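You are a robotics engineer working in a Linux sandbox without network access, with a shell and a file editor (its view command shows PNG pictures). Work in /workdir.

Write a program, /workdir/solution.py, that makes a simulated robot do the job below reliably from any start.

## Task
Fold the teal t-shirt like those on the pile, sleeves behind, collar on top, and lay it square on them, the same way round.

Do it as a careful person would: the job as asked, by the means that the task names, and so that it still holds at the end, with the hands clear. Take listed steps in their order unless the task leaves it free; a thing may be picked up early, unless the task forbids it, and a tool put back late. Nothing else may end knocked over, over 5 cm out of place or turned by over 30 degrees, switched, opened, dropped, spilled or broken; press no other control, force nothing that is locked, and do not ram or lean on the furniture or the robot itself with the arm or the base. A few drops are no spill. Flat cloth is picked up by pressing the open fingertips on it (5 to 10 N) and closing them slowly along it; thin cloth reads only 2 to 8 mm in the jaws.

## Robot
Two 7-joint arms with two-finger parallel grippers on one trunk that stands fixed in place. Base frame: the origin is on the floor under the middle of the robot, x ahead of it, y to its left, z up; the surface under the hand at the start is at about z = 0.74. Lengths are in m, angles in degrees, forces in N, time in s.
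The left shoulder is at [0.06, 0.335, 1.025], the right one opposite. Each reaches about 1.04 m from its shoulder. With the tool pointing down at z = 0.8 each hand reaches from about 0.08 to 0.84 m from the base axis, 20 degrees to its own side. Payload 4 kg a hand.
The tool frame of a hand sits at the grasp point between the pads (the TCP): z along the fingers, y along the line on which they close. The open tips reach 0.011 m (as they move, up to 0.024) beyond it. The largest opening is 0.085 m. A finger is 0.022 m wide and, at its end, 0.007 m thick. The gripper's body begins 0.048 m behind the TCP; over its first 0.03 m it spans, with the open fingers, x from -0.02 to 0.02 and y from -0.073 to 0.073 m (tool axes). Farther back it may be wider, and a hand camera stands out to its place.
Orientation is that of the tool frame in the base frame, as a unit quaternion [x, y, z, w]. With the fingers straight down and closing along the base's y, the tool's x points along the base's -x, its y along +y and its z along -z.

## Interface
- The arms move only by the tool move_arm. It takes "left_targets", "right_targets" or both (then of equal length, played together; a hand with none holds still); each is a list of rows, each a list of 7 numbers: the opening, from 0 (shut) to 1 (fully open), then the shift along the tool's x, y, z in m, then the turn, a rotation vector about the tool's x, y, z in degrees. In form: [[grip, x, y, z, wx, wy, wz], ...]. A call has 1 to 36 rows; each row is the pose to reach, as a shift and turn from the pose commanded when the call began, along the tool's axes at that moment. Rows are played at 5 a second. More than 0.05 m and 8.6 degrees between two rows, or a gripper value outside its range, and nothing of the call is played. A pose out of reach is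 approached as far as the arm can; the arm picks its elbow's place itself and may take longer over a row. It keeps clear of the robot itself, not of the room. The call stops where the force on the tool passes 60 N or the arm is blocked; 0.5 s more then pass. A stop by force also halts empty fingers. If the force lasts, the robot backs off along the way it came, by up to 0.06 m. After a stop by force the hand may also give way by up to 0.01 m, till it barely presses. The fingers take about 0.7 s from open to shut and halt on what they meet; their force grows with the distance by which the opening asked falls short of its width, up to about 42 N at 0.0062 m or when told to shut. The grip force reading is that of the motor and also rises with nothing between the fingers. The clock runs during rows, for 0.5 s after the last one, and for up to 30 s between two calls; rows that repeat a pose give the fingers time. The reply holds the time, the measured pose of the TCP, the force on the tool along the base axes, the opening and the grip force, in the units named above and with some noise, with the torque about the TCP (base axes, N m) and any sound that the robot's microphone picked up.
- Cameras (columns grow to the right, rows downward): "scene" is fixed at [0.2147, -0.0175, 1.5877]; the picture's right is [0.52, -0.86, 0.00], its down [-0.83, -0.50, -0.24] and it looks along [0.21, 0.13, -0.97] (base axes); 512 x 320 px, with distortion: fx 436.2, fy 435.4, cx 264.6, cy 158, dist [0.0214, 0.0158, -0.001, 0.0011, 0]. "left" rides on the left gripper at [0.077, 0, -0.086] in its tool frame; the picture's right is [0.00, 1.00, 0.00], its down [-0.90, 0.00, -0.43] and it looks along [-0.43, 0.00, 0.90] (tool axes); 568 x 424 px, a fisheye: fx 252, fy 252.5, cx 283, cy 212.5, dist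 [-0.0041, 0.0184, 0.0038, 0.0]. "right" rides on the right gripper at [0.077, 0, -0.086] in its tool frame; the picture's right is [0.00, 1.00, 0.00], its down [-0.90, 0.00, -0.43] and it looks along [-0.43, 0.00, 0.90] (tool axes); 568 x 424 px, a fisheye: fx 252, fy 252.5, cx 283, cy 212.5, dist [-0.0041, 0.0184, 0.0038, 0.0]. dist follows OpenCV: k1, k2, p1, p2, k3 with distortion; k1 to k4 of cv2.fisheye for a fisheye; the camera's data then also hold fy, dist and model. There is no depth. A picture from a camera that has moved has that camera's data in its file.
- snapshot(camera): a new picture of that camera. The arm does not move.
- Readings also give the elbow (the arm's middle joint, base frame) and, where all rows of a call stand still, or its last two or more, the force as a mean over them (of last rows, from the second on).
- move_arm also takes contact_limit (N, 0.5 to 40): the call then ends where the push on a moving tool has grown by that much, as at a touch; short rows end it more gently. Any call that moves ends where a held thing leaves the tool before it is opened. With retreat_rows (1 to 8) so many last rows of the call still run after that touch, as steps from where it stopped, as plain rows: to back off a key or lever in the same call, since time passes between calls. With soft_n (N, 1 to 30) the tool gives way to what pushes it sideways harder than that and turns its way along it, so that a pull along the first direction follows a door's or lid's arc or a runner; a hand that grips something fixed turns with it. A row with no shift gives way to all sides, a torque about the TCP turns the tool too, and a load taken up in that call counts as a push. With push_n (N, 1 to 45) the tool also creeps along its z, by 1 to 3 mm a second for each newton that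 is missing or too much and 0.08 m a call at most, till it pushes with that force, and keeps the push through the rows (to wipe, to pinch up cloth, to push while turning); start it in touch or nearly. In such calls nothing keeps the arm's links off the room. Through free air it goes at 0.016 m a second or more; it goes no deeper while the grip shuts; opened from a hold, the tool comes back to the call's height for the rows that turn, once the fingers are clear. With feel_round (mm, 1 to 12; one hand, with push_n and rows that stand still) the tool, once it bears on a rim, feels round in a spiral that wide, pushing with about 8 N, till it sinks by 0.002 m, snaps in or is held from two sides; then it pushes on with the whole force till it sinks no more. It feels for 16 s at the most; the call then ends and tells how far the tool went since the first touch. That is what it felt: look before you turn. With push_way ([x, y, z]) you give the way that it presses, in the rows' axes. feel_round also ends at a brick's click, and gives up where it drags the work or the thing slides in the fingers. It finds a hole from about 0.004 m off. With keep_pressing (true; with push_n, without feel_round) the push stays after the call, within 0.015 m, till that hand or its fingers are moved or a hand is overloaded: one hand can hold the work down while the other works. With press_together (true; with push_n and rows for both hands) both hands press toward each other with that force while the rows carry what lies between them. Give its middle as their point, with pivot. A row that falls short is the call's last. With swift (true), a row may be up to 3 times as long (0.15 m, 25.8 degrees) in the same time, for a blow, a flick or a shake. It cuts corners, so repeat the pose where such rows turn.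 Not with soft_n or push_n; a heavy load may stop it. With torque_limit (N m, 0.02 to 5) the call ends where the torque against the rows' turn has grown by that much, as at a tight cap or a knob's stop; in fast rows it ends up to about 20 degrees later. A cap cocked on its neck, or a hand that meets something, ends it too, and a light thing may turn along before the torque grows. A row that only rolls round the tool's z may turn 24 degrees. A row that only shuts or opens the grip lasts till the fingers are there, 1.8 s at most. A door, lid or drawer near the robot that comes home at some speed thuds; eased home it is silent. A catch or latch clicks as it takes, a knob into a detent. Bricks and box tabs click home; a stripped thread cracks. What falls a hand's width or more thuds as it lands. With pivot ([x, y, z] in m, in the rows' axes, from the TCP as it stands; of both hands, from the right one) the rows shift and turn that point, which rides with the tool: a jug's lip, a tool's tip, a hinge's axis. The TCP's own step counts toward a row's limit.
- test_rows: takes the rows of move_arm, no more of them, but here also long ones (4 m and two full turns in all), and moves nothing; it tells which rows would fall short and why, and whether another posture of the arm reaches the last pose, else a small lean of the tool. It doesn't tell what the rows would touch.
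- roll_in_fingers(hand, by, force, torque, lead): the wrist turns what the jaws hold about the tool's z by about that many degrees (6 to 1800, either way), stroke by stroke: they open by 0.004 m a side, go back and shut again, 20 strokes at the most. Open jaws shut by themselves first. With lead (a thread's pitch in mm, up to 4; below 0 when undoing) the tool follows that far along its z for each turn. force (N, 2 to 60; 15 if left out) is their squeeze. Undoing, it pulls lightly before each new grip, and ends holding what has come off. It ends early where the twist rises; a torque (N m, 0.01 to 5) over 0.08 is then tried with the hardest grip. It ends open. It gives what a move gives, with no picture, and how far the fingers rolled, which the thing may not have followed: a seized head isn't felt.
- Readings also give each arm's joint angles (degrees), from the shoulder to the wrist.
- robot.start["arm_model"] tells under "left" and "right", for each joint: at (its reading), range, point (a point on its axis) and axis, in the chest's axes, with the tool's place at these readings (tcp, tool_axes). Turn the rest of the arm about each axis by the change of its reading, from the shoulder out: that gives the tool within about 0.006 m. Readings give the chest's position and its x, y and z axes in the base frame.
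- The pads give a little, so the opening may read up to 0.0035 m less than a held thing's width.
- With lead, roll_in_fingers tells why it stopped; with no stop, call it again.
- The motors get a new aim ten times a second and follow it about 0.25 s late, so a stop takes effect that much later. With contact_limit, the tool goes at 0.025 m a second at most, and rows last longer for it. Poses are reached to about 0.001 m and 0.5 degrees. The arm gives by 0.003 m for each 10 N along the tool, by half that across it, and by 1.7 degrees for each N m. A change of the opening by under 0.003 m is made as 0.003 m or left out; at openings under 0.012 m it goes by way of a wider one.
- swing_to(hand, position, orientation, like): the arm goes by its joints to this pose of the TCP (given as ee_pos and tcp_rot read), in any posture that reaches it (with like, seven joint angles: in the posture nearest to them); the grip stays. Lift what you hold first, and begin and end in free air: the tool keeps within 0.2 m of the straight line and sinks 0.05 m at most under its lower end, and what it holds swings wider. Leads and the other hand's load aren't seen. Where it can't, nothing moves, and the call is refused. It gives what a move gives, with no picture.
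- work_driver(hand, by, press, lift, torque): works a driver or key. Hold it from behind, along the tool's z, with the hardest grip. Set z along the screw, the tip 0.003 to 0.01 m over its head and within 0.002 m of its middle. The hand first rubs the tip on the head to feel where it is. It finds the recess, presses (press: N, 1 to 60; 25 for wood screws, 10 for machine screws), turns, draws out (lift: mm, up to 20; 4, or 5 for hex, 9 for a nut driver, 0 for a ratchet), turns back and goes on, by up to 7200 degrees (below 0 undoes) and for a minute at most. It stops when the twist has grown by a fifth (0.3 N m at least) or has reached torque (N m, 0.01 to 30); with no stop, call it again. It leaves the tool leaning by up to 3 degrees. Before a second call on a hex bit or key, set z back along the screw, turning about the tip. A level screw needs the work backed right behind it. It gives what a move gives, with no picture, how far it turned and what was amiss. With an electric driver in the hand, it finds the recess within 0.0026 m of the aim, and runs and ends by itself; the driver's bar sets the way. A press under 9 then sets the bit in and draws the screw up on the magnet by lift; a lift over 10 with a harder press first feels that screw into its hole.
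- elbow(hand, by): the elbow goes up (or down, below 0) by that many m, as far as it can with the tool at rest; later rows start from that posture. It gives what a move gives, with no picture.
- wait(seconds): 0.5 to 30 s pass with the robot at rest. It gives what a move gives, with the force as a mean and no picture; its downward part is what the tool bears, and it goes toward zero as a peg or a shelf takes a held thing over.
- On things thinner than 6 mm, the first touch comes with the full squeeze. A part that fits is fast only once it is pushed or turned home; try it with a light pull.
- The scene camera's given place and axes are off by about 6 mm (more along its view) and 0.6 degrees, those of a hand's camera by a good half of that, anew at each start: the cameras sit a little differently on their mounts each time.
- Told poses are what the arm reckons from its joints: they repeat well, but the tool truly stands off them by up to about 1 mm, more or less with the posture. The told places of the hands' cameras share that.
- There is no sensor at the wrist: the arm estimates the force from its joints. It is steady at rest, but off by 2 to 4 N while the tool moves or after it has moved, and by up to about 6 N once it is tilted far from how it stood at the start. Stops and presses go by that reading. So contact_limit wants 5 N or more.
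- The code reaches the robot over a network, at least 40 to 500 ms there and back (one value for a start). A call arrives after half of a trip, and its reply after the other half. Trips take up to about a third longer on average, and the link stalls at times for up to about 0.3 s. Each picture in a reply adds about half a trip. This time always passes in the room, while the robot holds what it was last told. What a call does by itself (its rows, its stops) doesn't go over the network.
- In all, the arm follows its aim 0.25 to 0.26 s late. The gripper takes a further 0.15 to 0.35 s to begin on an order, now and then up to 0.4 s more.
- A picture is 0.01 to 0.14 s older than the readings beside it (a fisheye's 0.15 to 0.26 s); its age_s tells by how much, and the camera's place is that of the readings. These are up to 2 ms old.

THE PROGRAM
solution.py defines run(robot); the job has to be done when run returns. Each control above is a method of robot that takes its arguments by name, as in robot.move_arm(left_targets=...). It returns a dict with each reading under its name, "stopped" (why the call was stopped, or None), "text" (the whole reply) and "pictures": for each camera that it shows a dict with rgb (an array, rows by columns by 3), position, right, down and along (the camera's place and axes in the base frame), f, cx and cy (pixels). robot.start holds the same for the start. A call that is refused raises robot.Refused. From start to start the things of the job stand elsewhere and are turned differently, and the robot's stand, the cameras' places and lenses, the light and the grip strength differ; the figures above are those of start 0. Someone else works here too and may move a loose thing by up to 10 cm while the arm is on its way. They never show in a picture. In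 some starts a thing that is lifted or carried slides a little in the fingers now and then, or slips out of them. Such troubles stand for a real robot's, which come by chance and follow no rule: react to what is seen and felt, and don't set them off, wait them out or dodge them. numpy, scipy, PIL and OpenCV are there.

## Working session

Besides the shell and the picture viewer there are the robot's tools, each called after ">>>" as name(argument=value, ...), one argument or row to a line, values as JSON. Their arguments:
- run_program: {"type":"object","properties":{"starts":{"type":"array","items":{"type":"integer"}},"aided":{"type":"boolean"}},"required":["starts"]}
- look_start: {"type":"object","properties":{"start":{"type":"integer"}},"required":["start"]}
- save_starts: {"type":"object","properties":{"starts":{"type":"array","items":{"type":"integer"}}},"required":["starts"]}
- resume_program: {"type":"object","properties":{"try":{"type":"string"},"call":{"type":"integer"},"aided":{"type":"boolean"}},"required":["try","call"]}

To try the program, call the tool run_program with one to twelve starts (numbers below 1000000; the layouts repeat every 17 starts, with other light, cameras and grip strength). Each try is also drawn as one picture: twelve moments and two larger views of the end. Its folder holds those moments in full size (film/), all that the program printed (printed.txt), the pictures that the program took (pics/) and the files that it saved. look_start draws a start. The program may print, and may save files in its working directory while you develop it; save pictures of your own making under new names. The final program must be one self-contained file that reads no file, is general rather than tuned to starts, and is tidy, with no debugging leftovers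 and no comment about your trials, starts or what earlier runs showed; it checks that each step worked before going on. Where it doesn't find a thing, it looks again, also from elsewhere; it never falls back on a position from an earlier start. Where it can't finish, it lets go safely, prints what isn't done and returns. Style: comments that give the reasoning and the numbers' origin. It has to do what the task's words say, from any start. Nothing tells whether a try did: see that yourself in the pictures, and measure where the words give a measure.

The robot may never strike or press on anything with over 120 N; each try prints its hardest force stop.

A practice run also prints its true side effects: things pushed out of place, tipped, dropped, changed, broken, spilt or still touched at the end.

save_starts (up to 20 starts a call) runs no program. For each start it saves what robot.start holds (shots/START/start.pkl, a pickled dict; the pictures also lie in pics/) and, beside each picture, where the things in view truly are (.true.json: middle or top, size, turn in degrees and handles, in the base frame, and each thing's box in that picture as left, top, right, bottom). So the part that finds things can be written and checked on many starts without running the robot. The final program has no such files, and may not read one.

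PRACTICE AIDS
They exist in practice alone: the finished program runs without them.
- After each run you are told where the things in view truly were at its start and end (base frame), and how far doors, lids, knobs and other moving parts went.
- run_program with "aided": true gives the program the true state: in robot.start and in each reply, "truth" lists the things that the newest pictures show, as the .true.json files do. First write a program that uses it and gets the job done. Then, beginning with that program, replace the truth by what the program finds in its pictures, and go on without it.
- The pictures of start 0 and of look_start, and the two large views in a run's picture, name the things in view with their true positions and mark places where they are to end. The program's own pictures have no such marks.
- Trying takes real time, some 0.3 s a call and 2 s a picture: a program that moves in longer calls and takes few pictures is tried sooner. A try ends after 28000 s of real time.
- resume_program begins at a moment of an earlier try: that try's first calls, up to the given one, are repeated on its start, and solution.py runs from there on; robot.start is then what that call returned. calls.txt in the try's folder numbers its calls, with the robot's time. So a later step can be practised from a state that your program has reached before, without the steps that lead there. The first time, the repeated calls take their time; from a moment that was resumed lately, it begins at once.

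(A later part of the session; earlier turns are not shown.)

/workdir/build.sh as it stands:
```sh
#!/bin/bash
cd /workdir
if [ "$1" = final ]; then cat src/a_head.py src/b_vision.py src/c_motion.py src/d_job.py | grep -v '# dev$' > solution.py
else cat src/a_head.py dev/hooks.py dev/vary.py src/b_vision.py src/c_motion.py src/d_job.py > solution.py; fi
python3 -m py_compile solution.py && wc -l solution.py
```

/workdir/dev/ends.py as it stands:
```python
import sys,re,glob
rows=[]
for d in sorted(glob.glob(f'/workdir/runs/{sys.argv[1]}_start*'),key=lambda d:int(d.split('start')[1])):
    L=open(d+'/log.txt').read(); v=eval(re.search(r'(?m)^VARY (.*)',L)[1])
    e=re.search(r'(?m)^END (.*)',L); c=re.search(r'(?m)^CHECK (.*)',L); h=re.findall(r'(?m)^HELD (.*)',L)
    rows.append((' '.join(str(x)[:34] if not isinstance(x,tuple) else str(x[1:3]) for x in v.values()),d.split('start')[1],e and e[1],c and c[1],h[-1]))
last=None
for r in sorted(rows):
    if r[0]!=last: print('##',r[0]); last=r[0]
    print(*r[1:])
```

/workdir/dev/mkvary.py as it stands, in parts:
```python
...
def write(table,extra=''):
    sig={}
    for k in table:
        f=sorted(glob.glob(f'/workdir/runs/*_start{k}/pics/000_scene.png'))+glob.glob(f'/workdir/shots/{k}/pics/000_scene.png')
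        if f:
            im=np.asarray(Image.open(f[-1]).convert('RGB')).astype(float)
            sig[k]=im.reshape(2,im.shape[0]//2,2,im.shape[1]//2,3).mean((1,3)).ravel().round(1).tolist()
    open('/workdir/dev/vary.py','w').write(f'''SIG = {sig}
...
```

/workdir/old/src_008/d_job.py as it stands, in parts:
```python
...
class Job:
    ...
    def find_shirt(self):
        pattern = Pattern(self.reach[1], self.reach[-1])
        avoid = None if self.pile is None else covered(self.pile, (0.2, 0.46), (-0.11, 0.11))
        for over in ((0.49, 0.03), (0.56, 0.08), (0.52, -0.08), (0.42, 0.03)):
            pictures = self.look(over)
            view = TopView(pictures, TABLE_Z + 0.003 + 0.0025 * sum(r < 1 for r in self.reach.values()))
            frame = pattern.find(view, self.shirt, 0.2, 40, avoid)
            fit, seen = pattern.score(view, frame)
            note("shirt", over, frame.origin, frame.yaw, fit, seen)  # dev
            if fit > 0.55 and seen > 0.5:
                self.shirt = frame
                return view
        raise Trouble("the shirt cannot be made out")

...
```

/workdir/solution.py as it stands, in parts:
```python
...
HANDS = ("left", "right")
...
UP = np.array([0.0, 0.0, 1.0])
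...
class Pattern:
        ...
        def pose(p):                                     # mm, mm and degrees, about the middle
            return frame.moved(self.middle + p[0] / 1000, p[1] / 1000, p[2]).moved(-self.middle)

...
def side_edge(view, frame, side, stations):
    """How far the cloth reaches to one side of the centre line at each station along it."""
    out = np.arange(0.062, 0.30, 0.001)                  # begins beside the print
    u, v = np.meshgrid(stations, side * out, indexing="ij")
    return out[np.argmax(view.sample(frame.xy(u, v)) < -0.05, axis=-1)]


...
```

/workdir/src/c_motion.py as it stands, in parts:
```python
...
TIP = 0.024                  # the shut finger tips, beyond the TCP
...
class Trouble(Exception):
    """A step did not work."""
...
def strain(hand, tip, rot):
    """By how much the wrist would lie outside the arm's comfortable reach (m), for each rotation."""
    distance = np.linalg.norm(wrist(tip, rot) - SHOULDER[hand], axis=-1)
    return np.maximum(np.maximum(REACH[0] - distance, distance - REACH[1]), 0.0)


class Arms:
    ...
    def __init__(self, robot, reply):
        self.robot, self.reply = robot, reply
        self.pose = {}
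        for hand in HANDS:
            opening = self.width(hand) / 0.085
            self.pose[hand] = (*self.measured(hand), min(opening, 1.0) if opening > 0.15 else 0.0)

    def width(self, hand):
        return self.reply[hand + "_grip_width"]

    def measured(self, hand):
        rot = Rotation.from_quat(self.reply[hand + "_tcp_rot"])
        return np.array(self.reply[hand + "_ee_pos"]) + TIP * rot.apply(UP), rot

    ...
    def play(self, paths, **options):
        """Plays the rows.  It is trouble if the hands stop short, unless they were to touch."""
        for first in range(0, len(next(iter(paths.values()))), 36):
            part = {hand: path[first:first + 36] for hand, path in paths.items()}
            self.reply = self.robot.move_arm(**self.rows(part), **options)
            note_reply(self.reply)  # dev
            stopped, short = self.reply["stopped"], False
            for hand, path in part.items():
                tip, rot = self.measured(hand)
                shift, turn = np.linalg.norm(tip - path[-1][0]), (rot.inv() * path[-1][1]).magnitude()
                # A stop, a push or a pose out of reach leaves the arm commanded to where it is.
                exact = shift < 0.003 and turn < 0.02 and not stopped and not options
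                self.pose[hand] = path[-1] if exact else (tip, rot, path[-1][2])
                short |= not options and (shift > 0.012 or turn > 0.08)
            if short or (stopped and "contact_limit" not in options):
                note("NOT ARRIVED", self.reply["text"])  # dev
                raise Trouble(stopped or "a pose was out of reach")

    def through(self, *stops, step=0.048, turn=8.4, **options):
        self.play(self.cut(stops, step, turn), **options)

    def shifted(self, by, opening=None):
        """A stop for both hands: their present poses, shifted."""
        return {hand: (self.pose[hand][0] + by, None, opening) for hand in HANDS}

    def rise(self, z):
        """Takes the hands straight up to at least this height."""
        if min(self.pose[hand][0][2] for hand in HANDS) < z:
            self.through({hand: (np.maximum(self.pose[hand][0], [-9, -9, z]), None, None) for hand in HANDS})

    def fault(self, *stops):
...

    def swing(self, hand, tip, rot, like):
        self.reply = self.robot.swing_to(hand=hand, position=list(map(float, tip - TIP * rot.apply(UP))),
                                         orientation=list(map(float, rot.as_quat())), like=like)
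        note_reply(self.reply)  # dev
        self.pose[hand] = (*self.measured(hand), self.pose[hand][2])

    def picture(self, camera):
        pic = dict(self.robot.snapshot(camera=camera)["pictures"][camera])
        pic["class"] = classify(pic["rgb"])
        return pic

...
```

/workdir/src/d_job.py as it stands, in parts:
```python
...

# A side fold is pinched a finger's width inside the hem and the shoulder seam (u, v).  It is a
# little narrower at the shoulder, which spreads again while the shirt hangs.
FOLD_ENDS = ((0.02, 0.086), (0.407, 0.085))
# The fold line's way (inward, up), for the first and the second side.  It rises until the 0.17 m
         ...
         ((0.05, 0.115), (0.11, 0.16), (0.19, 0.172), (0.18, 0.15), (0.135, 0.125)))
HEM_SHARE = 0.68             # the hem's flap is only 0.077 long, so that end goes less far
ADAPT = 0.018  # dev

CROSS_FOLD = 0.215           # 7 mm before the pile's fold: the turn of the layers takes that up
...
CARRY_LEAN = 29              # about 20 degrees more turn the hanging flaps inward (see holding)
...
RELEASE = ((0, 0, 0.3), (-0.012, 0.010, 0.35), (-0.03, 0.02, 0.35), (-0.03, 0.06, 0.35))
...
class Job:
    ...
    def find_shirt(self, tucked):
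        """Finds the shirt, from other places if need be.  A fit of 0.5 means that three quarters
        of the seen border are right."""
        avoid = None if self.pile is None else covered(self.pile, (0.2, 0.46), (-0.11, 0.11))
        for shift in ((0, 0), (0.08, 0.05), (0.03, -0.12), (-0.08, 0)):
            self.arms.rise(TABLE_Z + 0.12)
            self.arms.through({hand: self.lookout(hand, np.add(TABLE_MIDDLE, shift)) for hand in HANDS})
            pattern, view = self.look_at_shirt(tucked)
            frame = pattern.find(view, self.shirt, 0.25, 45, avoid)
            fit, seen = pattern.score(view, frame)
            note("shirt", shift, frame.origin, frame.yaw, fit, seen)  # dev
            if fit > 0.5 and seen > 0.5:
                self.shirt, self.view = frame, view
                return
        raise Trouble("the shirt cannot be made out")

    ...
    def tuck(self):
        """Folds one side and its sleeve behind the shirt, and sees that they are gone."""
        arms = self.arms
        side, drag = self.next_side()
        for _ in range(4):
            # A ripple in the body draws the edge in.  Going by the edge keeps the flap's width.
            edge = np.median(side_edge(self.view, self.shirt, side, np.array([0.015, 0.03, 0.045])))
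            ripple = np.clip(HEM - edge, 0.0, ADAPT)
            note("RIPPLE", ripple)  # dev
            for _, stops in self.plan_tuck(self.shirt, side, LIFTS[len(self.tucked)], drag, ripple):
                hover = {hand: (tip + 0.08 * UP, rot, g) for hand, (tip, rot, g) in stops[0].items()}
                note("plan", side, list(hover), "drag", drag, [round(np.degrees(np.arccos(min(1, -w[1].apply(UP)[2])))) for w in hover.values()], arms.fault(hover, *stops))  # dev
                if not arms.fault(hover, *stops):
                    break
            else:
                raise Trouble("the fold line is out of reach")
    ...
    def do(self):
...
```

```bash
cd /workdir; python3 dev/ends.py 019 | grep -v '^##'; for k in 144 145 146 147 148 141; do echo == $k; grep -v '^  t=\|lean\|RIPPLE\|KEY' runs/019_start$k/log.txt | cut -c1-150 | sed -n '/FAULT (\|^FAULT/,$p' | head -22; done
```

```text
139 c -2,2 neck 103,1 corners -97,81 -97,-80 110,-75 100,92 hem 40 -8 top 0.819 aim -1,2 0.7 0.01 (0.828, 0.786) 0.0 [0.0077, 0.007]
137 c -3,2 neck 104,9 corners -97,-79 104,-78 98,95 -96,82 hem 10 -19 top 0.818 aim 0,0 0.6 0.0114 (0.789, 0.762) 0.0 [0.008, 0.0065]
138 c -4,3 neck 113,1 corners -93,87 -101,-82 110,-88 106,88 hem 19 -19 top 0.818 aim 0,6 -0.2 0.0125 (0.783, 0.806) 0.0 [0.0077, 0.0066]
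142 c -4,-4 neck 106,4 corners -101,75 -90,-84 98,-94 101,82 hem 16 -57 top 0.817 aim -3,-2 2.3 0.0084 (0.764, 0.78) 0.0 [0.0076, 0.0055]
140 c -2,6 neck 106,9 corners -100,81 -92,-82 113,-70 100,95 hem 41 3 top 0.816 aim -1,6 1.2 0.0122 (0.836, 0.785) 0.0 [0.0082, 0.0075]
143 c -8,8 neck 101,13 corners -94,-82 107,-72 95,92 -104,75 hem 52 -29 top 0.819 aim -1,3 0.7 0.0104 (0.778, 0.731) 0.0 [0.0078, 0.0078]
144 c -3,2 neck 100,6 corners -100,75 -94,-82 113,-67 101,93 hem 27 -24 top 0.826 aim 1,2 0.8 0.0064 (0.601, 0.814) 0.0 [0.0077, 0.0072]
145 c 3,1 neck 116,16 corners -98,83 -98,-90 96,-95 99,104 hem 20 -102 top 0.829 aim 3,2 0.8 0.0151 (0.448, 0.843) 0.1078 [0.0064, 0.0038]
146 c 2,1 neck 112,14 corners -97,78 -89,-85 114,-81 106,92 hem 21 -19 top 0.819 aim 3,0 0.5 0.0153 (0.778, 0.789) 0.0 [0.0075, 0.0072]
147 c -4,-2 neck 103,-1 corners -96,-84 102,-88 101,79 -98,79 hem 23 -30 top 0.823 aim -2,-1 0.8 0.0046 (0.749, 0.763) 0.0 [0.0052, 0.0073]
148 None None [0.0081, 0.0085]
141 c 44,-1 neck 142,-6 corners -47,-84 150,-84 142,83 -51,75 hem 20 -30 top 0.82 aim 0,4 0.6 0.0305 (0.58, 0.754) 0.065 [0.0073, 0.0081]
== 144
FAULT ('slip', 1, 0.4, ('right',))
SLIPPED [0.0032, 0.0]
shirt (0.0, 0.0) [ 0.2513 -0.0045] 7.8004 0.6439 0.8271
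EDGES [0.165 0.165 0.166 0.242 0.152] [0.062 0.062 0.074 0.081 0.086]
TRUTH side-1 0.771 -3,164,2 6,-37,1 349,-84,1 346,249,2 85.1/85.1
OUTSIDE 0.0
plan 1 ['left', 'right'] drag 0.0 [0, 10] None
HOVER 0.0127 (0.608, 0.58) (0.536, 0.573)
PINCH [(0.0035, 43.1), (0.0048, 6.0)]
HELD [0.0035, 0.0045]
HELD [0.0035, 0.0045]
shirt (0.0, 0.0) [0.2457 0.0339] 5.9853 0.7016 0.8105
EDGES [0.07  0.079 0.082 0.084 0.089] [0.088 0.086 0.084 0.088 0.085]
TRUTH side1 0.764 3,3,2 11,-67,1 350,-103,1 352,-69,12 85.1/84.8
OUTSIDE 0.0
HOVER 0.0045 (0.605, 0.778) (0.577, 0.786)
PINCH [(0.0077, 13.4), (0.0072, 13.3)]
HELD [0.0077, 0.0067]
HELD [0.0077, 0.0067]
HELD [0.0077, 0.0067]
pile again [ 0.4381 -0.4254] 3.3296 0.0052 (0.863, 0.819) (0.796, 0.817)
TARGET [ 0.4396 -0.4243] 2.7979
== 145
FAULT ('slip', 1, 0.4, ('left',))
SLIPPED [0.0, 0.0035]
shirt (0.0, 0.0) [ 0.2605 -0.0343] 14.6338 0.4951 0.8614
shirt (0.08, 0.05) [ 0.2623 -0.0339] 14.5478 0.4792 0.8607
shirt (0.03, -0.12) [ 0.2593 -0.0347] 14.5318 0.4916 0.8626
shirt (-0.08, 0.0) [ 0.26   -0.0333] 14.4472 0.5082 0.8646
EDGES [0.166 0.168 0.169 0.245 0.148] [0.077 0.062 0.062 0.08  0.062]
TRUTH side-1 0.771 -8,169,2 -2,-29,1 353,-85,2 343,252,3 85.1/85.1
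OUTSIDE 0.0
plan 1 ['right', 'left'] drag 0.0 [0, 10] None
HOVER 0.0036 (0.633, 0.571) (0.589, 0.578)
PINCH [(0.0045, 4.0), (0.0035, 35.9)]
HELD [0.0029, 0.0035]
HELD [0.0029, 0.0035]
shirt (0.0, 0.0) [ 0.2492 -0.0159] 15.0786 0.5329 0.836
EDGES [0.088 0.088 0.089 0.088 0.088] [0.062 0.092 0.095 0.102 0.12 ]
TRUTH side1 0.774 0,20,2 48,-34,1 402,-114,2 345,-67,11 84.8/85.1
OUTSIDE 0.0
HOVER 0.0026 (0.476, 0.84) (0.455, 0.841)
PINCH [(0.0064, 13.9), (0.007, 6.5)]
HELD [0.0064, 0.0038]
HELD [0.0064, 0.0038]
== 146
FAULT ('slip', 3, 0.15, ('left', 'right'))
SLIPPED [0.0016, 0.0032]
HELD [0.0016, 0.0032]
shirt (0.0, 0.0) [0.2459 0.0242] 7.6515 0.6016 0.816
EDGES [0.111 0.109 0.105 0.185 0.09 ] [0.09  0.089 0.09  0.09  0.091]
TRUTH side1 0.773 2,113,2 5,-27,1 348,58,2 345,191,2 85.2/85.2
OUTSIDE 0.3897
plan 1 ['left', 'right'] drag 0.0 [0, 14] None
HOVER 0.0106 (0.526, 0.604) (0.411, 0.611)
PINCH [(0.006, 6.9), (0.0052, 5.4)]
HELD [0.0048, 0.0048]
HELD [0.0048, 0.0048]
shirt (0.0, 0.0) [0.2341 0.0595] 5.8387 0.846 0.7741
EDGES [0.088 0.089 0.088 0.087 0.087] [0.098 0.093 0.089 0.089 0.091]
TRUTH side1 0.766 -1,43,2 7,-47,2 351,62,1 344,-67,7 85.2/85.2
OUTSIDE 0.0
HOVER 0.0055 (0.678, 0.801) (0.648, 0.787)
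PINCH [(0.0081, 12.7), (0.0081, 8.9)]
HELD [0.0075, 0.0072]
HELD [0.0075, 0.0072]
HELD [0.0072, 0.0072]
pile again [ 0.509  -0.3727] 2.7918 0.0026 (0.865, 0.774) (0.855, 0.775)
== 147
FAULT ('slip', 5, 1.0, ('left',))
SLIPPED [0.006, 0.0075]
HELD [0.006, 0.0075]
HELD [0.0057, 0.0073]
pile again [ 0.4213 -0.3592] -24.8422 0.0104 (0.877, 0.798) (0.682, 0.793)
TARGET [ 0.4243 -0.363 ] -25.2495
TRUTH over 1.043 -30,19,-193 4,-32,-193 -17,7,-135 20,-70,-119 5.7/7.3
HELD [0.0052, 0.0073]
END c -4,-2 neck 103,-1 corners -96,-84 102,-88 101,79 -98,79 hem 23 -30 top 0.823 aim -2,-1 0.8
CHECK 0.0046 (0.749, 0.763) 0.0
== 148
FAULT ('slip', 7, 0.5, ('left',))
SLIPPED [0.0, 0.0081]
== 141
FAULT ('slip', 8, 0.7, ('right',))
SLIPPED [0.0073, 0.0068]
END c 44,-1 neck 142,-6 corners -47,-84 150,-84 142,83 -51,75 hem 20 -30 top 0.82 aim 0,4 0.6
CHECK 0.0305 (0.58, 0.754) 0.065
```

View /workdir/runs/019_start145/film.png

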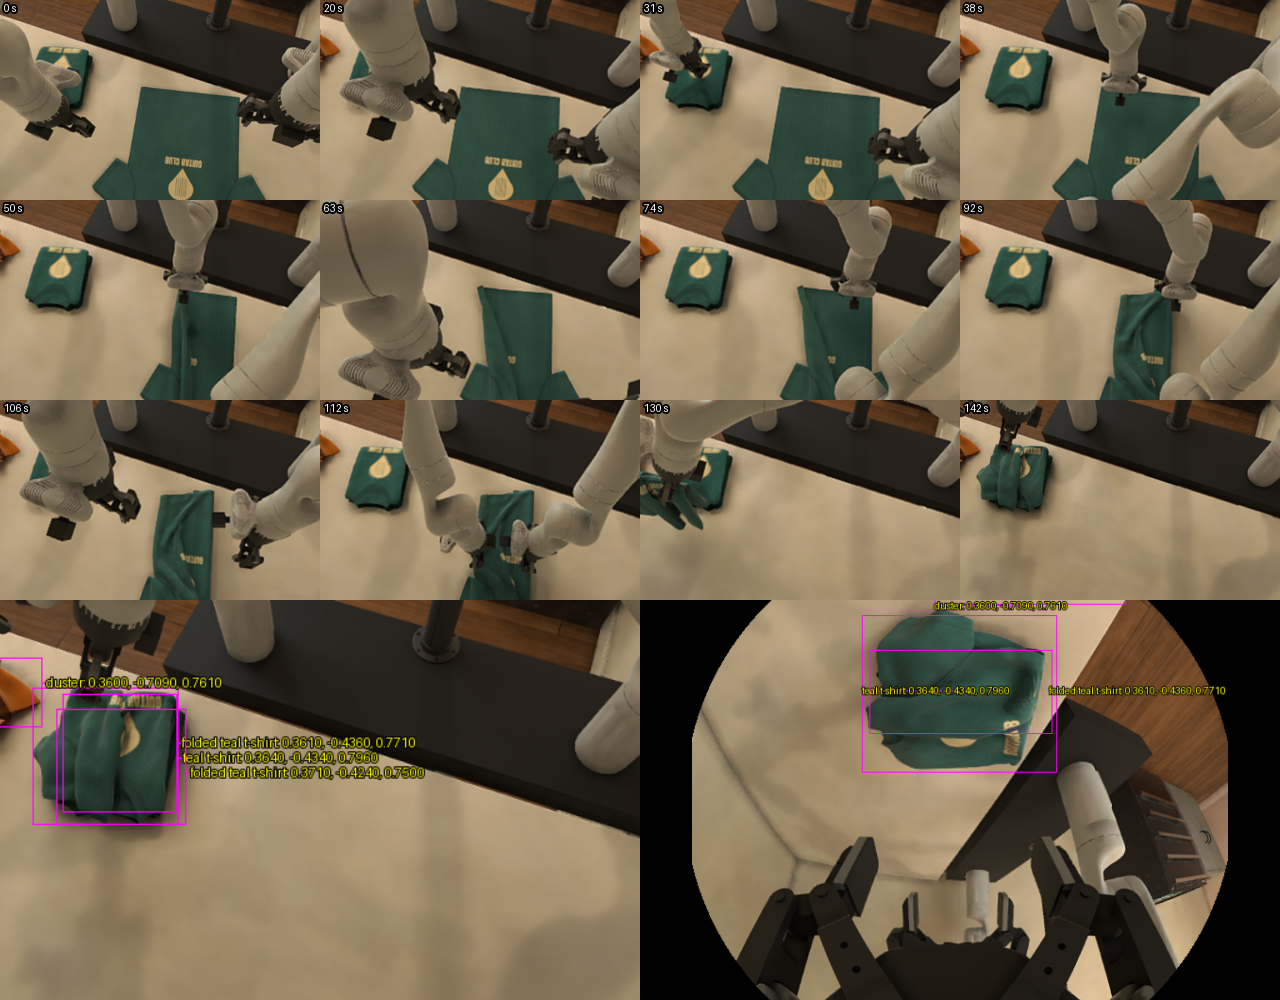

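```bash
cd /workdir && python3 - <<'F'
import glob,re,numpy as np
v=[];s=[]
for d in glob.glob('runs/01[1-8]_start*'):
    for m in re.finditer(r'(?m)^shirt .* (\S+) (\S+)$',open(d+'/log.txt').read()): v.append(float(m[1])); s.append(float(m[2]))
print(len(v),np.sort(v)[:8],np.sort(s)[:5])
for key,pat in (('pile',r'(?m)^pile \[.*\((\S+),'),('again',r'(?m)^pile again [^(]*\((\S+),'),('rough',r'(?m)^rough .*\((\S+),'),('check',r'(?m)^CHECK \S+ \((\S+),')):
    v=[float(m[1]) for d in glob.glob('runs/01[1-8]_start*') for m in re.finditer(pat,open(d+'/log.txt').read())]
    print(key,len(v),np.sort(v)[:8])
F
python3 - <<'F'
p='/workdir/src/d_job.py'; s=open(p).read()
def rep(a,b):
    global s
    assert s.count(a)==1,a
    s=s.replace(a,b)
rep('''# A side fold is pinched a finger's width inside the hem and the shoulder seam (u, v).  It is a
# little narrower at the shoulder, which spreads again while the shirt hangs.
''','''# A side fold is pinched a finger's width inside the hem and the shoulder seam (u, v), and 2 to
# 3 mm inside the pile's half width, because the folds spread a little while the shirt hangs.
''')
rep("HEM_SHARE = 0.68             # the hem's flap is only 0.077 long, so that end goes less far\nADAPT = 0.018  # dev\n",
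    "HEM_SHARE = 0.68             # the flap is only 0.08 wide at the hem, so that end goes less far\n")
rep('''        """Finds the shirt, from other places if need be.  A fit of 0.5 means that three quarters
        of the seen border are right."""''','''        """Finds the shirt, from other places if need be.  Half of its border has to be seen, and
        over three quarters of that must be right (a fit of 0.55), or it is no flat shirt."""''')
rep("if fit > 0.5 and seen > 0.5:","if fit > 0.55 and seen > 0.5:")
rep('raise Trouble("the shirt cannot be made out")','raise Trouble("the shirt cannot be made out, or lies crumpled")')
rep('''            # A ripple in the body draws the edge in.  Going by the edge keeps the flap's width.
''','''            # A ripple in the body draws the edge in, by less than a pinched loop's 0.018 m.  Going
            # by the edge keeps the flap's width.
''')
rep("0.0, ADAPT)","0.0, 0.018)")
open(p,'w').write(s)
p='/workdir/src/c_motion.py'; s=open(p).read()
rep('''    def swing(self, hand, tip, rot, like):
''','''    def swing(self, hand, tip, rot, like):
        """Takes one arm to a pose by its joints, into the posture nearest to like."""
''')
rep('''        self.pose[hand] = (*self.measured(hand), self.pose[hand][2])
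''','''        self.pose[hand] = (*self.measured(hand), self.pose[hand][2])
        if self.reply["stopped"]:
            raise Trouble(self.reply["stopped"])
''')
rep('''            opening = self.width(hand) / 0.085
''','''            opening = self.width(hand) / 0.085           # nearly shut jaws may hold cloth: keep it
''')
rep('''        for first in range(0, len(next(iter(paths.values()))), 36):
''','''        for first in range(0, len(next(iter(paths.values()))), 36):          # 36 rows a call
''')
rep('''                short |= not options and (shift > 0.012 or turn > 0.08)
''','''                short |= not options and (shift > 0.012 or turn > 0.08)      # ten times the usual
''')
rep('''    def through(self, *stops, step=0.048, turn=8.4, **options):
''','''    def through(self, *stops, step=0.048, turn=8.4, **options):
        """Moves through the stops; by default just under the most that a row may do."""
''')
open(p,'w').write(s)
F
./build.sh final && grep -n "note\|dev\b\|inspect\|vary" solution.py; awk 'length>104' solution.py; python3 -m pyflakes solution.py 2>&1 | head; grep -h -A3 "swing" runs/018_start30/calls.txt | head -8 | cut -c1-200; grep -c "" solution.py
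```

```text
252 [0.7144 0.7233 0.7381 0.7416 0.7424 0.7491 0.7589 0.7596] [0.7015 0.7017 0.7047 0.7092 0.7102]
pile 84 [0.856 0.865 0.866 0.867 0.869 0.87  0.87  0.871]
again 83 [0.845 0.845 0.846 0.847 0.85  0.851 0.851 0.852]
rough 84 [0.625 0.631 0.631 0.639 0.639 0.64  0.644 0.645]
check 83 [0.572 0.584 0.586 0.587 0.594 0.604 0.61  0.621]
738 solution.py
            there = {hand: tuple(old if new is None else new for old, new in zip(here[hand], stop[hand]))
            count = max(max((np.linalg.norm(there[h][0] - here[h][0]) + TIP * np.linalg.norm(spin[h])) / step,
            self.through({hand: (np.maximum(self.pose[hand][0], [-9, -9, z]), None, None) for hand in HANDS})
        self.reply = self.robot.swing_to(hand=hand, position=list(map(float, tip - TIP * rot.apply(UP))),
            arms.play({hand: [(*arms.pose[hand][:2], g) for g in closing] for hand in empty}, push_n=force)
        self.arms.through(self.arms.shifted(0 * UP, 0.35), self.arms.shifted(0.06 * UP, 0.35), step=0.02)
        steps += [((drag - HEM_SHARE * inward, HEM_SHARE * up), (drag - inward, up)) for inward, up in lift]
            best = int(np.argmin((lean - CARRY_LEAN) ** 2 + 2 * back ** 2 + 1e5 * strain(hand, tips, rots)))
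            left, right = (np.median(side_edge(self.view, self.shirt, side, stations)) for side in (1, -1))
        arms.through(*(arms.shifted(u * ahead + up * UP, opening) for u, up, opening in RELEASE), step=0.01)
python3.13: No module named pyflakes
1 9.5 s swing_to
2 19.1 s swing_to
3 19.9 s move_arm
4 19.9 s snapshot
5 20.0 s snapshot
--
42 95.0 s swing_to
43 97.8 s move_arm
738
```

```bash
cd /workdir && cat runs/01[1-9]_start*/log.txt | grep '^  t=' | sed 's/.* E-\?[0-9.]* //' | sed 's/row [0-9]*/row N/' | cut -c1-110 | sort | uniq -c | sort -rn | head
python3 - <<'F'
def rep(a,b):
    global s
    assert s.count(a)==1,a
    s=s.replace(a,b)
p='/workdir/src/c_motion.py'; s=open(p).read()
rep('''            there = {hand: tuple(old if new is None else new for old, new in zip(here[hand], stop[hand]))
                     for hand in here}
            spin = {hand: (here[hand][1].inv() * there[hand][1]).as_rotvec() for hand in here}
            count = max(max((np.linalg.norm(there[h][0] - here[h][0]) + TIP * np.linalg.norm(spin[h])) / step,
                            np.degrees(np.linalg.norm(spin[h])) / turn) for h in here)
            count = max(int(np.ceil(count)), 1)
''','''            there, spin, count = {}, {}, 1
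            for hand, pose in here.items():
                there[hand] = tuple(old if new is None else new for old, new in zip(pose, stop[hand]))
                spin[hand] = (pose[1].inv() * there[hand][1]).as_rotvec()
                angle = np.linalg.norm(spin[hand])
                length = np.linalg.norm(there[hand][0] - pose[0]) + TIP * angle
                count = max(count, int(np.ceil(max(length / step, np.degrees(angle) / turn))))
''')
rep('''        if min(self.pose[hand][0][2] for hand in HANDS) < z:
            self.through({hand: (np.maximum(self.pose[hand][0], [-9, -9, z]), None, None) for hand in HANDS})
''','''        lacking = {hand: max(z - self.pose[hand][0][2], 0.0) for hand in HANDS}
        if any(lacking.values()):
            self.through({hand: (self.pose[hand][0] + lacking[hand] * UP, None, None) for hand in HANDS})
''')
rep('''        self.reply = self.robot.swing_to(hand=hand, position=list(map(float, tip - TIP * rot.apply(UP))),
                                         orientation=list(map(float, rot.as_quat())), like=like)
''','''        self.reply = self.robot.swing_to(hand=hand, position=(tip - TIP * rot.apply(UP)).tolist(),
                                         orientation=rot.as_quat().tolist(), like=like)
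''')
rep('''    def picture(self, camera):
''','''    def picture(self, camera):
        """A new picture, with its pixels classed."""
''')
open(p,'w').write(s)
p='/workdir/src/d_job.py'; s=open(p).read()
rep('''            arms.play({hand: [(*arms.pose[hand][:2], g) for g in closing] for hand in empty}, push_n=force)
''','''            rows = {hand: [(*arms.pose[hand][:2], g) for g in closing] for hand in empty}
            arms.play(rows, push_n=force)
''')
rep('''        self.arms.through(self.arms.shifted(0 * UP, 0.35), self.arms.shifted(0.06 * UP, 0.35), step=0.02)
''','''        self.arms.through(*(self.arms.shifted(up * UP, 0.35) for up in (0.0, 0.06)), step=0.02)
''')
rep('''        steps += [((drag - HEM_SHARE * inward, HEM_SHARE * up), (drag - inward, up)) for inward, up in lift]
''','''        steps += [((drag - HEM_SHARE * inward, HEM_SHARE * up), (drag - inward, up))
                  for inward, up in lift]
''')
rep('''            best = int(np.argmin((lean - CARRY_LEAN) ** 2 + 2 * back ** 2 + 1e5 * strain(hand, tips, rots)))
''','''            # Reach comes first; after that, the least turn away from the usual lean.
            cost = 1e5 * strain(hand, tips, rots) + (lean - CARRY_LEAN) ** 2 + 2 * back ** 2
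            best = int(np.argmin(cost))
''')
rep('''            left, right = (np.median(side_edge(self.view, self.shirt, side, stations)) for side in (1, -1))
''','''            left, right = (np.median(side_edge(self.view, self.shirt, side, stations))
                           for side in (1, -1))
''')
rep('''        arms.through(*(arms.shifted(u * ahead + up * UP, opening) for u, up, opening in RELEASE), step=0.01)
''','''        combing = [arms.shifted(u * ahead + up * UP, opening) for u, up, opening in RELEASE]
        arms.through(*combing, step=0.01)
''')
open(p,'w').write(s)
F
./build.sh final; awk 'length>105' solution.py; sed -n '225,365p' solution.py
```

```text
   3415 
     97 stopped in row N (right hand): the force on the tool changed by as much as was asked; the commanded pose now l
      5  right hand out of reach, approached as far as the arm can: row N (row 2: joint 6 at its end (1 is at the shou
      1 stopped in row N (left hand): the force on the tool changed by as much as was asked; the commanded pose now li
747 solution.py
def side_edge(view, frame, side, stations):
    """How far the cloth reaches to one side of the centre line at each station along it."""
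    out = np.arange(0.062, 0.30, 0.001)                  # begins beside the print
    u, v = np.meshgrid(stations, side * out, indexing="ij")
    return out[np.argmax(view.sample(frame.xy(u, v)) < -0.05, axis=-1)]


# ---------------------------------------------------------------------------------- moving

SHOULDER = {"left": np.array([0.06, 0.335, 1.025]), "right": np.array([0.06, -0.335, 1.025])}
TIP = 0.024                  # the shut finger tips, beyond the TCP
WRIST = 0.334                # from the finger tips back to the wrist's middle (arm model)
REACH = (0.275, 0.715)       # shoulder to wrist: the elbow's range gives 0.243 to 0.735


class Trouble(Exception):
    """A step did not work."""


def pointing_down(yaw, tilt=(0.0, 0.0)):
    """The tool straight down, closing along the base's y turned by yaw, then tilted so that the
    tips point along the level vector tilt, by its length in degrees."""
    upright = Rotation.from_euler("z", yaw, degrees=True) * Rotation.from_quat([0, 1, 0, 0])
    return Rotation.from_rotvec(np.asarray(tilt) @ [[0, -1, 0], [1, 0, 0]], degrees=True) * upright


def wrist(tip, rot):
    return np.asarray(tip) - WRIST * rot.apply(UP)


def strain(hand, tip, rot):
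    """By how much the wrist would lie outside the arm's comfortable reach (m), for each rotation."""
    distance = np.linalg.norm(wrist(tip, rot) - SHOULDER[hand], axis=-1)
    return np.maximum(np.maximum(REACH[0] - distance, distance - REACH[1]), 0.0)


class Arms:
    """Both arms, moved along poses (finger tips, rotation, opening) given in the base frame."""

    def __init__(self, robot, reply):
        self.robot, self.reply = robot, reply
        self.pose = {}
        for hand in HANDS:
            opening = self.width(hand) / 0.085           # nearly shut jaws may hold cloth: keep it
            self.pose[hand] = (*self.measured(hand), min(opening, 1.0) if opening > 0.15 else 0.0)

    def width(self, hand):
        return self.reply[hand + "_grip_width"]

    def measured(self, hand):
        rot = Rotation.from_quat(self.reply[hand + "_tcp_rot"])
        return np.array(self.reply[hand + "_ee_pos"]) + TIP * rot.apply(UP), rot

    def rows(self, paths):
        """The poses as move_arm wants them: steps of the TCP from the pose commanded last."""
        result = {}
        for hand, path in paths.items():
            tip, rot, _ = self.pose[hand]
            back = rot.inv()
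            result[hand + "_targets"] = [
                [float(g), *map(float, back.apply(p - TIP * r.apply(UP) - tip) + TIP * UP),
                 *map(float, (back * r).as_rotvec(degrees=True))] for p, r, g in path]
        return result

    def cut(self, stops, step, turn):
        """Cuts the way through the stops, each {hand: pose}, into rows of at most step (m) and
        turn (degrees).  None in a pose keeps what was before."""
        here = {hand: self.pose[hand] for hand in stops[0]}
        paths = {hand: [] for hand in here}
        for stop in stops:
            there, spin, count = {}, {}, 1
            for hand, pose in here.items():
                there[hand] = tuple(old if new is None else new for old, new in zip(pose, stop[hand]))
                spin[hand] = (pose[1].inv() * there[hand][1]).as_rotvec()
                angle = np.linalg.norm(spin[hand])
                length = np.linalg.norm(there[hand][0] - pose[0]) + TIP * angle
                count = max(count, int(np.ceil(max(length / step, np.degrees(angle) / turn))))
            for hand in here:
                (p, r, _), (q, _, g) = here[hand], there[hand]
                paths[hand] += [(p + (q - p) * t, r * Rotation.from_rotvec(spin[hand] * t), g)
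                                for t in np.arange(1, count + 1) / count]
            here = there
        return paths

    def play(self, paths, **options):
        """Plays the rows.  It is trouble if the hands stop short, unless they were to touch."""
        for first in range(0, len(next(iter(paths.values()))), 36):          # 36 rows a call
            part = {hand: path[first:first + 36] for hand, path in paths.items()}
            self.reply = self.robot.move_arm(**self.rows(part), **options)
            stopped, short = self.reply["stopped"], False
            for hand, path in part.items():
                tip, rot = self.measured(hand)
                shift, turn = np.linalg.norm(tip - path[-1][0]), (rot.inv() * path[-1][1]).magnitude()
                # A stop, a push or a pose out of reach leaves the arm commanded to where it is.
                exact = shift < 0.003 and turn < 0.02 and not stopped and not options
                self.pose[hand] = path[-1] if exact else (tip, rot, path[-1][2])
                short |= not options and (shift > 0.012 or turn > 0.08)      # ten times the usual
            if short or (stopped and "contact_limit" not in options):
                raise Trouble(stopped or "a pose was out of reach")

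    def through(self, *stops, step=0.048, turn=8.4, **options):
        """Moves through the stops; by default just under the most that a row may do."""
        self.play(self.cut(stops, step, turn), **options)

    def shifted(self, by, opening=None):
        """A stop for both hands: their present poses, shifted."""
        return {hand: (self.pose[hand][0] + by, None, opening) for hand in HANDS}

    def rise(self, z):
        """Takes the hands straight up to at least this height."""
        lacking = {hand: max(z - self.pose[hand][0][2], 0.0) for hand in HANDS}
        if any(lacking.values()):
            self.through({hand: (self.pose[hand][0] + lacking[hand] * UP, None, None) for hand in HANDS})

    def fault(self, *stops):
        """What the robot has against a way through these stops, or None."""
        text = self.robot.test_rows(**self.rows(self.cut(stops, 1.0, 90)))["text"]
        return text if "short" in text else None

    def swing(self, hand, tip, rot, like):
        """Takes one arm to a pose by its joints, into the posture nearest to like."""
        self.reply = self.robot.swing_to(hand=hand, position=(tip - TIP * rot.apply(UP)).tolist(),
                                         orientation=rot.as_quat().tolist(), like=like)
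        self.pose[hand] = (*self.measured(hand), self.pose[hand][2])
        if self.reply["stopped"]:
            raise Trouble(self.reply["stopped"])

    def picture(self, camera):
        """A new picture, with its pixels classed."""
        pic = dict(self.robot.snapshot(camera=camera)["pictures"][camera])
        pic["class"] = classify(pic["rgb"])
        return pic

    def pictures(self):
        return [self.picture(hand) for hand in HANDS]


# ---------------------------------------------------------------------------------- the job

# The shirts on the pile, measured like the open one: 0.176 wide, and folded across 0.222 from
# the hem, so that their middle is 0.332 from it.
```

```bash
cd /workdir && for f in $(grep -l "right hand out of reach" runs/01[1-9]_start*/log.txt); do echo $f $(grep -n "out of reach, app" $f | head -1 | cut -d: -f1) CHECK at $(grep -n "^CHECK" $f | cut -d: -f1); done; md5sum solution.py; cp solution.py old/final_a.py
```

```text
runs/013_start142/log.txt 86 CHECK at 85
runs/014_start142/log.txt 86 CHECK at 85
runs/015_start142/log.txt 86 CHECK at 85
runs/017_start57/log.txt 87 CHECK at 86
runs/018_start57/log.txt 87 CHECK at 86
9a7971f7e422f9d7f20ff99615315f0d  solution.py
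```

>>> run_program(
  starts=[153,154,155,156,157,158,159,160,161,162,163,164],
)

```text
start 153: the program ran to its end; ended at 136 s after 53 calls; force stops 0; side effects: none; picture: runs/020_start153/film.png
truly, at the start (base frame, m): teal t-shirt middle [0.493, -0.006, 0.742], its own corners (two of the hem, then the upper outer ends) [[0.247, 0.138, 0.742], [0.278, -0.193, 0.742], [0.63, -0.247, 0.743], [0.584, 0.255, 0.743]], the middle of its top edge [0.695, 0.012, 0.742], 100% lying open; folded teal t-shirt middle [0.411, -0.357, 0.771], turned -62.0 degrees; folded teal t-shirt middle [0.418, -0.352, 0.75], turned -65.0 degrees
truly, at the end (base frame, m): teal t-shirt middle [0.413, -0.362, 0.798], its own corners (two of the hem, then the upper outer ends) [[0.488, -0.305, 0.791], [0.51, -0.328, 0.787], [0.455, -0.331, 0.797], [0.474, -0.392, 0.799]], the middle of its top edge [0.51, -0.318, 0.783], 26% lying open; folded teal t-shirt middle [0.411, -0.357, 0.771], turned -62.0 degrees; folded teal t-shirt middle [0.418, -0.352, 0.75], turned -65.0 degrees; duster middle [0.36, -0.709, 0.761], its own corners [[0.444, -0.645, 0.746], [0.436, -0.734, 0.741], [0.361, -0.795, 0.741], [0.356, -0.646, 0.768]], 24% lying open
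Done: the shirt lies folded on the pile.

start 154: the program ran to its end; ended at 137 s after 53 calls; force stops 0; side effects: none; picture: runs/020_start154/film.png
truly, at the start (base frame, m): teal t-shirt middle [0.524, 0.147, 0.742], its own corners (two of the hem, then the upper outer ends) [[0.289, 0.309, 0.742], [0.296, -0.024, 0.742], [0.644, -0.103, 0.743], [0.634, 0.402, 0.743]], the middle of its top edge [0.727, 0.151, 0.742], 100% lying open
truly, at the end (base frame, m): teal t-shirt middle [0.491, -0.37, 0.797], its own corners (two of the hem, then the upper outer ends) [[0.558, -0.378, 0.797], [0.568, -0.424, 0.787], [0.547, -0.364, 0.795], [0.515, -0.443, 0.807]], the middle of its top edge [0.604, -0.39, 0.793], 26% lying open; folded teal t-shirt middle [0.495, -0.373, 0.771], turned -105.0 degrees; folded teal t-shirt middle [0.504, -0.373, 0.75], turned -107.0 degrees; duster middle [0.36, -0.609, 0.761], its own corners [[0.443, -0.545, 0.746], [0.435, -0.634, 0.741], [0.361, -0.695, 0.741], [0.356, -0.546, 0.768]], 24% lying open
Done: the shirt lies folded on the pile.

start 155: the program ran to its end; ended at 128 s after 53 calls; force stops 0; side effects: none; picture: runs/020_start155/film.png
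truly, at the start (base frame, m): teal t-shirt middle [0.509, 0.065, 0.742], its own corners (two of the hem, then the upper outer ends) [[0.288, 0.245, 0.742], [0.268, -0.087, 0.742], [0.608, -0.194, 0.743], [0.639, 0.309, 0.743]], the middle of its top edge [0.712, 0.052, 0.742], 100% lying open; folded teal t-shirt middle [0.401, -0.438, 0.771], turned -80.0 degrees; folded teal t-shirt middle [0.412, -0.426, 0.75], turned -83.0 degrees
truly, at the end (base frame, m): teal t-shirt middle [0.397, -0.438, 0.797], its own corners (two of the hem, then the upper outer ends) [[0.465, -0.418, 0.787], [0.475, -0.44, 0.793], [0.438, -0.376, 0.808], [0.45, -0.423, 0.798]], the middle of its top edge [0.506, -0.424, 0.783], 26% lying open; folded teal t-shirt middle [0.401, -0.438, 0.771], turned -80.0 degrees; folded teal t-shirt middle [0.412, -0.426, 0.75], turned -83.0 degrees; duster middle [0.36, -0.709, 0.761], its own corners [[0.443, -0.645, 0.746], [0.435, -0.734, 0.741], [0.361, -0.795, 0.741], [0.356, -0.646, 0.768]], 24% lying open
Done: the shirt lies folded on the pile.

start 156: the program ran to its end; ended at 134 s after 53 calls; force stops 0; side effects: none; picture: runs/020_start156/film.png
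truly, at the start (base frame, m): teal t-shirt middle [0.499, 0.022, 0.742], its own corners (two of the hem, then the upper outer ends) [[0.282, 0.207, 0.742], [0.255, -0.124, 0.742], [0.593, -0.238, 0.743], [0.632, 0.264, 0.742]], the middle of its top edge [0.701, 0.006, 0.742], 100% lying open; folded teal t-shirt middle [0.429, -0.441, 0.771], turned -93.0 degrees; folded teal t-shirt middle [0.439, -0.441, 0.75], turned -96.0 degrees
truly, at the end (base frame, m): teal t-shirt middle [0.429, -0.443, 0.798], its own corners (two of the hem, then the upper outer ends) [[0.53, -0.426, 0.787], [0.488, -0.454, 0.81], [0.471, -0.381, 0.81], [0.465, -0.463, 0.808]], the middle of its top edge [0.534, -0.451, 0.783], 25% lying open; folded teal t-shirt middle [0.429, -0.441, 0.771], turned -93.0 degrees; folded teal t-shirt middle [0.439, -0.441, 0.75], turned -96.0 degrees; duster middle [0.36, -0.709, 0.761], its own corners [[0.443, -0.645, 0.746], [0.435, -0.734, 0.741], [0.361, -0.795, 0.741], [0.356, -0.646, 0.768]], 24% lying open
Done: the shirt lies folded on the pile.

start 157: the program ran to its end; ended at 129 s after 53 calls; force stops 0; side effects: none; picture: runs/020_start157/film.png
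truly, at the start (base frame, m): teal t-shirt middle [0.535, 0.048, 0.742], its own corners (two of the hem, then the upper outer ends) [[0.252, 0.089, 0.742], [0.406, -0.206, 0.742], [0.752, -0.123, 0.743], [0.52, 0.325, 0.743]], the middle of its top edge [0.715, 0.141, 0.742], 100% lying open; folded teal t-shirt middle [0.436, -0.436, 0.771], turned -78.0 degrees; folded teal t-shirt middle [0.446, -0.424, 0.75], turned -80.0 degrees
truly, at the end (base frame, m): teal t-shirt middle [0.429, -0.433, 0.799], its own corners (two of the hem, then the upper outer ends) [[0.494, -0.409, 0.803], [0.516, -0.431, 0.794], [0.464, -0.417, 0.807], [0.483, -0.492, 0.809]], the middle of its top edge [0.535, -0.402, 0.79], 25% lying open; folded teal t-shirt middle [0.436, -0.436, 0.771], turned -78.0 degrees; folded teal t-shirt middle [0.446, -0.424, 0.75], turned -80.0 degrees; duster middle [0.36, -0.709, 0.761], its own corners [[0.443, -0.645, 0.746], [0.435, -0.734, 0.741], [0.361, -0.795, 0.741], [0.356, -0.646, 0.768]], 24% lying open
Done: the shirt lies folded on the pile.

start 158: the program ran to its end; ended at 144 s after 53 calls; force stops 0; side effects: none; picture: runs/020_start158/film.png
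truly, at the start (base frame, m): teal t-shirt middle [0.476, 0.061, 0.742], its own corners (two of the hem, then the upper outer ends) [[0.22, 0.187, 0.742], [0.275, -0.141, 0.742], [0.629, -0.169, 0.742], [0.548, 0.329, 0.743]], the middle of its top edge [0.676, 0.094, 0.742], 100% lying open; folded teal t-shirt middle [0.423, -0.408, 0.771], turned -114.0 degrees; folded teal t-shirt middle [0.432, -0.403, 0.75], turned -116.0 degrees
truly, at the end (base frame, m): teal t-shirt middle [0.422, -0.405, 0.796], its own corners (two of the hem, then the upper outer ends) [[0.515, -0.423, 0.795], [0.502, -0.482, 0.793], [0.474, -0.411, 0.787], [0.438, -0.479, 0.804]], the middle of its top edge [0.525, -0.446, 0.787], 26% lying open; folded teal t-shirt middle [0.423, -0.407, 0.771], turned -114.0 degrees; folded teal t-shirt middle [0.432, -0.403, 0.75], turned -116.0 degrees; duster middle [0.36, -0.709, 0.761], its own corners [[0.443, -0.645, 0.746], [0.435, -0.734, 0.741], [0.361, -0.795, 0.741], [0.356, -0.646, 0.768]], 24% lying open
Done: the shirt lies folded on the pile.

start 159: the program ran to its end; ended at 144 s after 53 calls; force stops 0; side effects: none; picture: runs/020_start159/film.png
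truly, at the start (base frame, m): teal t-shirt middle [0.504, -0.009, 0.742], its own corners (two of the hem, then the upper outer ends) [[0.278, 0.165, 0.742], [0.267, -0.167, 0.742], [0.61, -0.265, 0.743], [0.627, 0.239, 0.743]], the middle of its top edge [0.707, -0.016, 0.742], 100% lying open; folded teal t-shirt middle [0.475, -0.461, 0.771], turned -71.0 degrees; folded teal t-shirt middle [0.483, -0.451, 0.75], turned -73.0 degrees
truly, at the end (base frame, m): teal t-shirt middle [0.468, -0.455, 0.796], its own corners (two of the hem, then the upper outer ends) [[0.52, -0.401, 0.792], [0.553, -0.45, 0.787], [0.517, -0.424, 0.788], [0.538, -0.491, 0.804]], the middle of its top edge [0.579, -0.412, 0.781], 28% lying open; folded teal t-shirt middle [0.475, -0.461, 0.771], turned -71.0 degrees; folded teal t-shirt middle [0.483, -0.451, 0.75], turned -73.0 degrees; duster middle [0.36, -0.709, 0.761], its own corners [[0.444, -0.645, 0.746], [0.436, -0.734, 0.741], [0.361, -0.795, 0.741], [0.356, -0.646, 0.768]], 24% lying open
Done: the shirt lies folded on the pile.

start 160: the program ran to its end; ended at 127 s after 53 calls; force stops 0; side effects: none; picture: runs/020_start160/film.png
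truly, at the start (base frame, m): teal t-shirt middle [0.483, 0.043, 0.742], its own corners (two of the hem, then the upper outer ends) [[0.248, 0.204, 0.742], [0.255, -0.128, 0.742], [0.604, -0.206, 0.743], [0.592, 0.298, 0.743]], the middle of its top edge [0.686, 0.048, 0.742], 100% lying open; folded teal t-shirt middle [0.414, -0.462, 0.771], turned -102.0 degrees; folded teal t-shirt middle [0.423, -0.464, 0.75], turned -104.0 degrees
truly, at the end (base frame, m): teal t-shirt middle [0.409, -0.458, 0.799], its own corners (two of the hem, then the upper outer ends) [[0.497, -0.453, 0.8], [0.49, -0.527, 0.784], [0.461, -0.402, 0.809], [0.452, -0.488, 0.795]], the middle of its top edge [0.518, -0.478, 0.783], 25% lying open; folded teal t-shirt middle [0.413, -0.462, 0.771], turned -102.0 degrees; folded teal t-shirt middle [0.423, -0.464, 0.75], turned -104.0 degrees; duster middle [0.36, -0.709, 0.761], its own corners [[0.444, -0.645, 0.746], [0.436, -0.734, 0.741], [0.361, -0.795, 0.741], [0.356, -0.646, 0.768]], 24% lying open
Done: the shirt lies folded on the pile.

start 161: the program ran to its end; ended at 135 s after 53 calls; force stops 0; side effects: none; picture: runs/020_start161/film.png
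truly, at the start (base frame, m): teal t-shirt middle [0.466, 0.043, 0.742], its own corners (two of the hem, then the upper outer ends) [[0.212, 0.172, 0.742], [0.263, -0.157, 0.742], [0.617, -0.188, 0.743], [0.54, 0.31, 0.743]], the middle of its top edge [0.666, 0.074, 0.742], 100% lying open; folded teal t-shirt middle [0.439, -0.426, 0.771], turned -88.0 degrees; folded teal t-shirt middle [0.449, -0.421, 0.75], turned -91.0 degrees
truly, at the end (base frame, m): teal t-shirt middle [0.434, -0.423, 0.798], its own corners (two of the hem, then the upper outer ends) [[0.505, -0.41, 0.794], [0.518, -0.435, 0.799], [0.468, -0.423, 0.792], [0.493, -0.471, 0.805]], the middle of its top edge [0.542, -0.415, 0.783], 26% lying open; folded teal t-shirt middle [0.439, -0.426, 0.771], turned -88.0 degrees; folded teal t-shirt middle [0.449, -0.421, 0.75], turned -91.0 degrees; duster middle [0.36, -0.709, 0.761], its own corners [[0.443, -0.645, 0.746], [0.435, -0.734, 0.741], [0.361, -0.795, 0.741], [0.356, -0.646, 0.768]], 24% lying open
Done: the shirt lies folded on the pile.

start 162: the program ran to its end; ended at 126 s after 53 calls; force stops 0; side effects: none; picture: runs/020_start162/film.png
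truly, at the start (base frame, m): teal t-shirt middle [0.479, 0.048, 0.742], its own corners (two of the hem, then the upper outer ends) [[0.215, 0.155, 0.742], [0.293, -0.168, 0.742], [0.649, -0.171, 0.743], [0.531, 0.32, 0.743]], the middle of its top edge [0.676, 0.095, 0.742], 100% lying open; folded teal t-shirt middle [0.362, -0.436, 0.771], turned -75.0 degrees; folded teal t-shirt middle [0.371, -0.424, 0.75], turned -77.0 degrees
truly, at the end (base frame, m): teal t-shirt middle [0.361, -0.434, 0.797], its own corners (two of the hem, then the upper outer ends) [[0.43, -0.379, 0.793], [0.447, -0.427, 0.797], [0.39, -0.384, 0.791], [0.42, -0.479, 0.801]], the middle of its top edge [0.462, -0.4, 0.783], 26% lying open; folded teal t-shirt middle [0.361, -0.436, 0.771], turned -75.0 degrees; folded teal t-shirt middle [0.371, -0.424, 0.75], turned -77.0 degrees; duster middle [0.36, -0.709, 0.761], its own corners [[0.444, -0.645, 0.746], [0.436, -0.734, 0.741], [0.361, -0.795, 0.741], [0.356, -0.646, 0.768]], 24% lying open
Done: the shirt lies folded on the pile.

start 163: the program ran to its end; ended at 134 s after 53 calls; force stops 0; side effects: none; picture: runs/020_start163/film.png
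truly, at the start (base frame, m): teal t-shirt middle [0.468, 0.082, 0.742], its own corners (two of the hem, then the upper outer ends) [[0.22, 0.223, 0.742], [0.255, -0.108, 0.742], [0.609, -0.157, 0.743], [0.556, 0.345, 0.743]], the middle of its top edge [0.67, 0.103, 0.742], 100% lying open; folded teal t-shirt middle [0.507, -0.373, 0.771], turned -88.0 degrees; folded teal t-shirt middle [0.518, -0.367, 0.75], turned -90.0 degrees
truly, at the end (base frame, m): teal t-shirt middle [0.502, -0.366, 0.798], its own corners (two of the hem, then the upper outer ends) [[0.568, -0.344, 0.798], [0.597, -0.374, 0.789], [0.546, -0.342, 0.805], [0.558, -0.425, 0.804]], the middle of its top edge [0.614, -0.368, 0.783], 25% lying open; folded teal t-shirt middle [0.507, -0.373, 0.771], turned -88.0 degrees; folded teal t-shirt middle [0.518, -0.367, 0.75], turned -90.0 degrees; duster middle [0.36, -0.659, 0.761], its own corners [[0.444, -0.595, 0.746], [0.436, -0.684, 0.741], [0.361, -0.745, 0.741], [0.356, -0.596, 0.768]], 24% lying open
Done: the shirt lies folded on the pile.

start 164: the program ran to its end; ended at 120 s after 53 calls; force stops 0; side effects: none; picture: runs/020_start164/film.png
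truly, at the start (base frame, m): teal t-shirt middle [0.512, 0.012, 0.742], its own corners (two of the hem, then the upper outer ends) [[0.234, 0.079, 0.742], [0.36, -0.23, 0.742], [0.713, -0.179, 0.743], [0.523, 0.288, 0.743]], the middle of its top edge [0.7, 0.088, 0.742], 100% lying open; folded teal t-shirt middle [0.427, -0.363, 0.771], turned -116.0 degrees; folded teal t-shirt middle [0.436, -0.359, 0.75], turned -119.0 degrees
truly, at the end (base frame, m): teal t-shirt middle [0.427, -0.36, 0.798], its own corners (two of the hem, then the upper outer ends) [[0.514, -0.386, 0.796], [0.504, -0.405, 0.788], [0.483, -0.346, 0.792], [0.442, -0.431, 0.805]], the middle of its top edge [0.522, -0.412, 0.783], 25% lying open; folded teal t-shirt middle [0.427, -0.363, 0.771], turned -116.0 degrees; folded teal t-shirt middle [0.436, -0.359, 0.75], turned -119.0 degrees; duster middle [0.36, -0.709, 0.761], its own corners [[0.444, -0.645, 0.746], [0.436, -0.734, 0.741], [0.361, -0.795, 0.741], [0.356, -0.646, 0.768]], 24% lying open
Done: the shirt lies folded on the pile.
```

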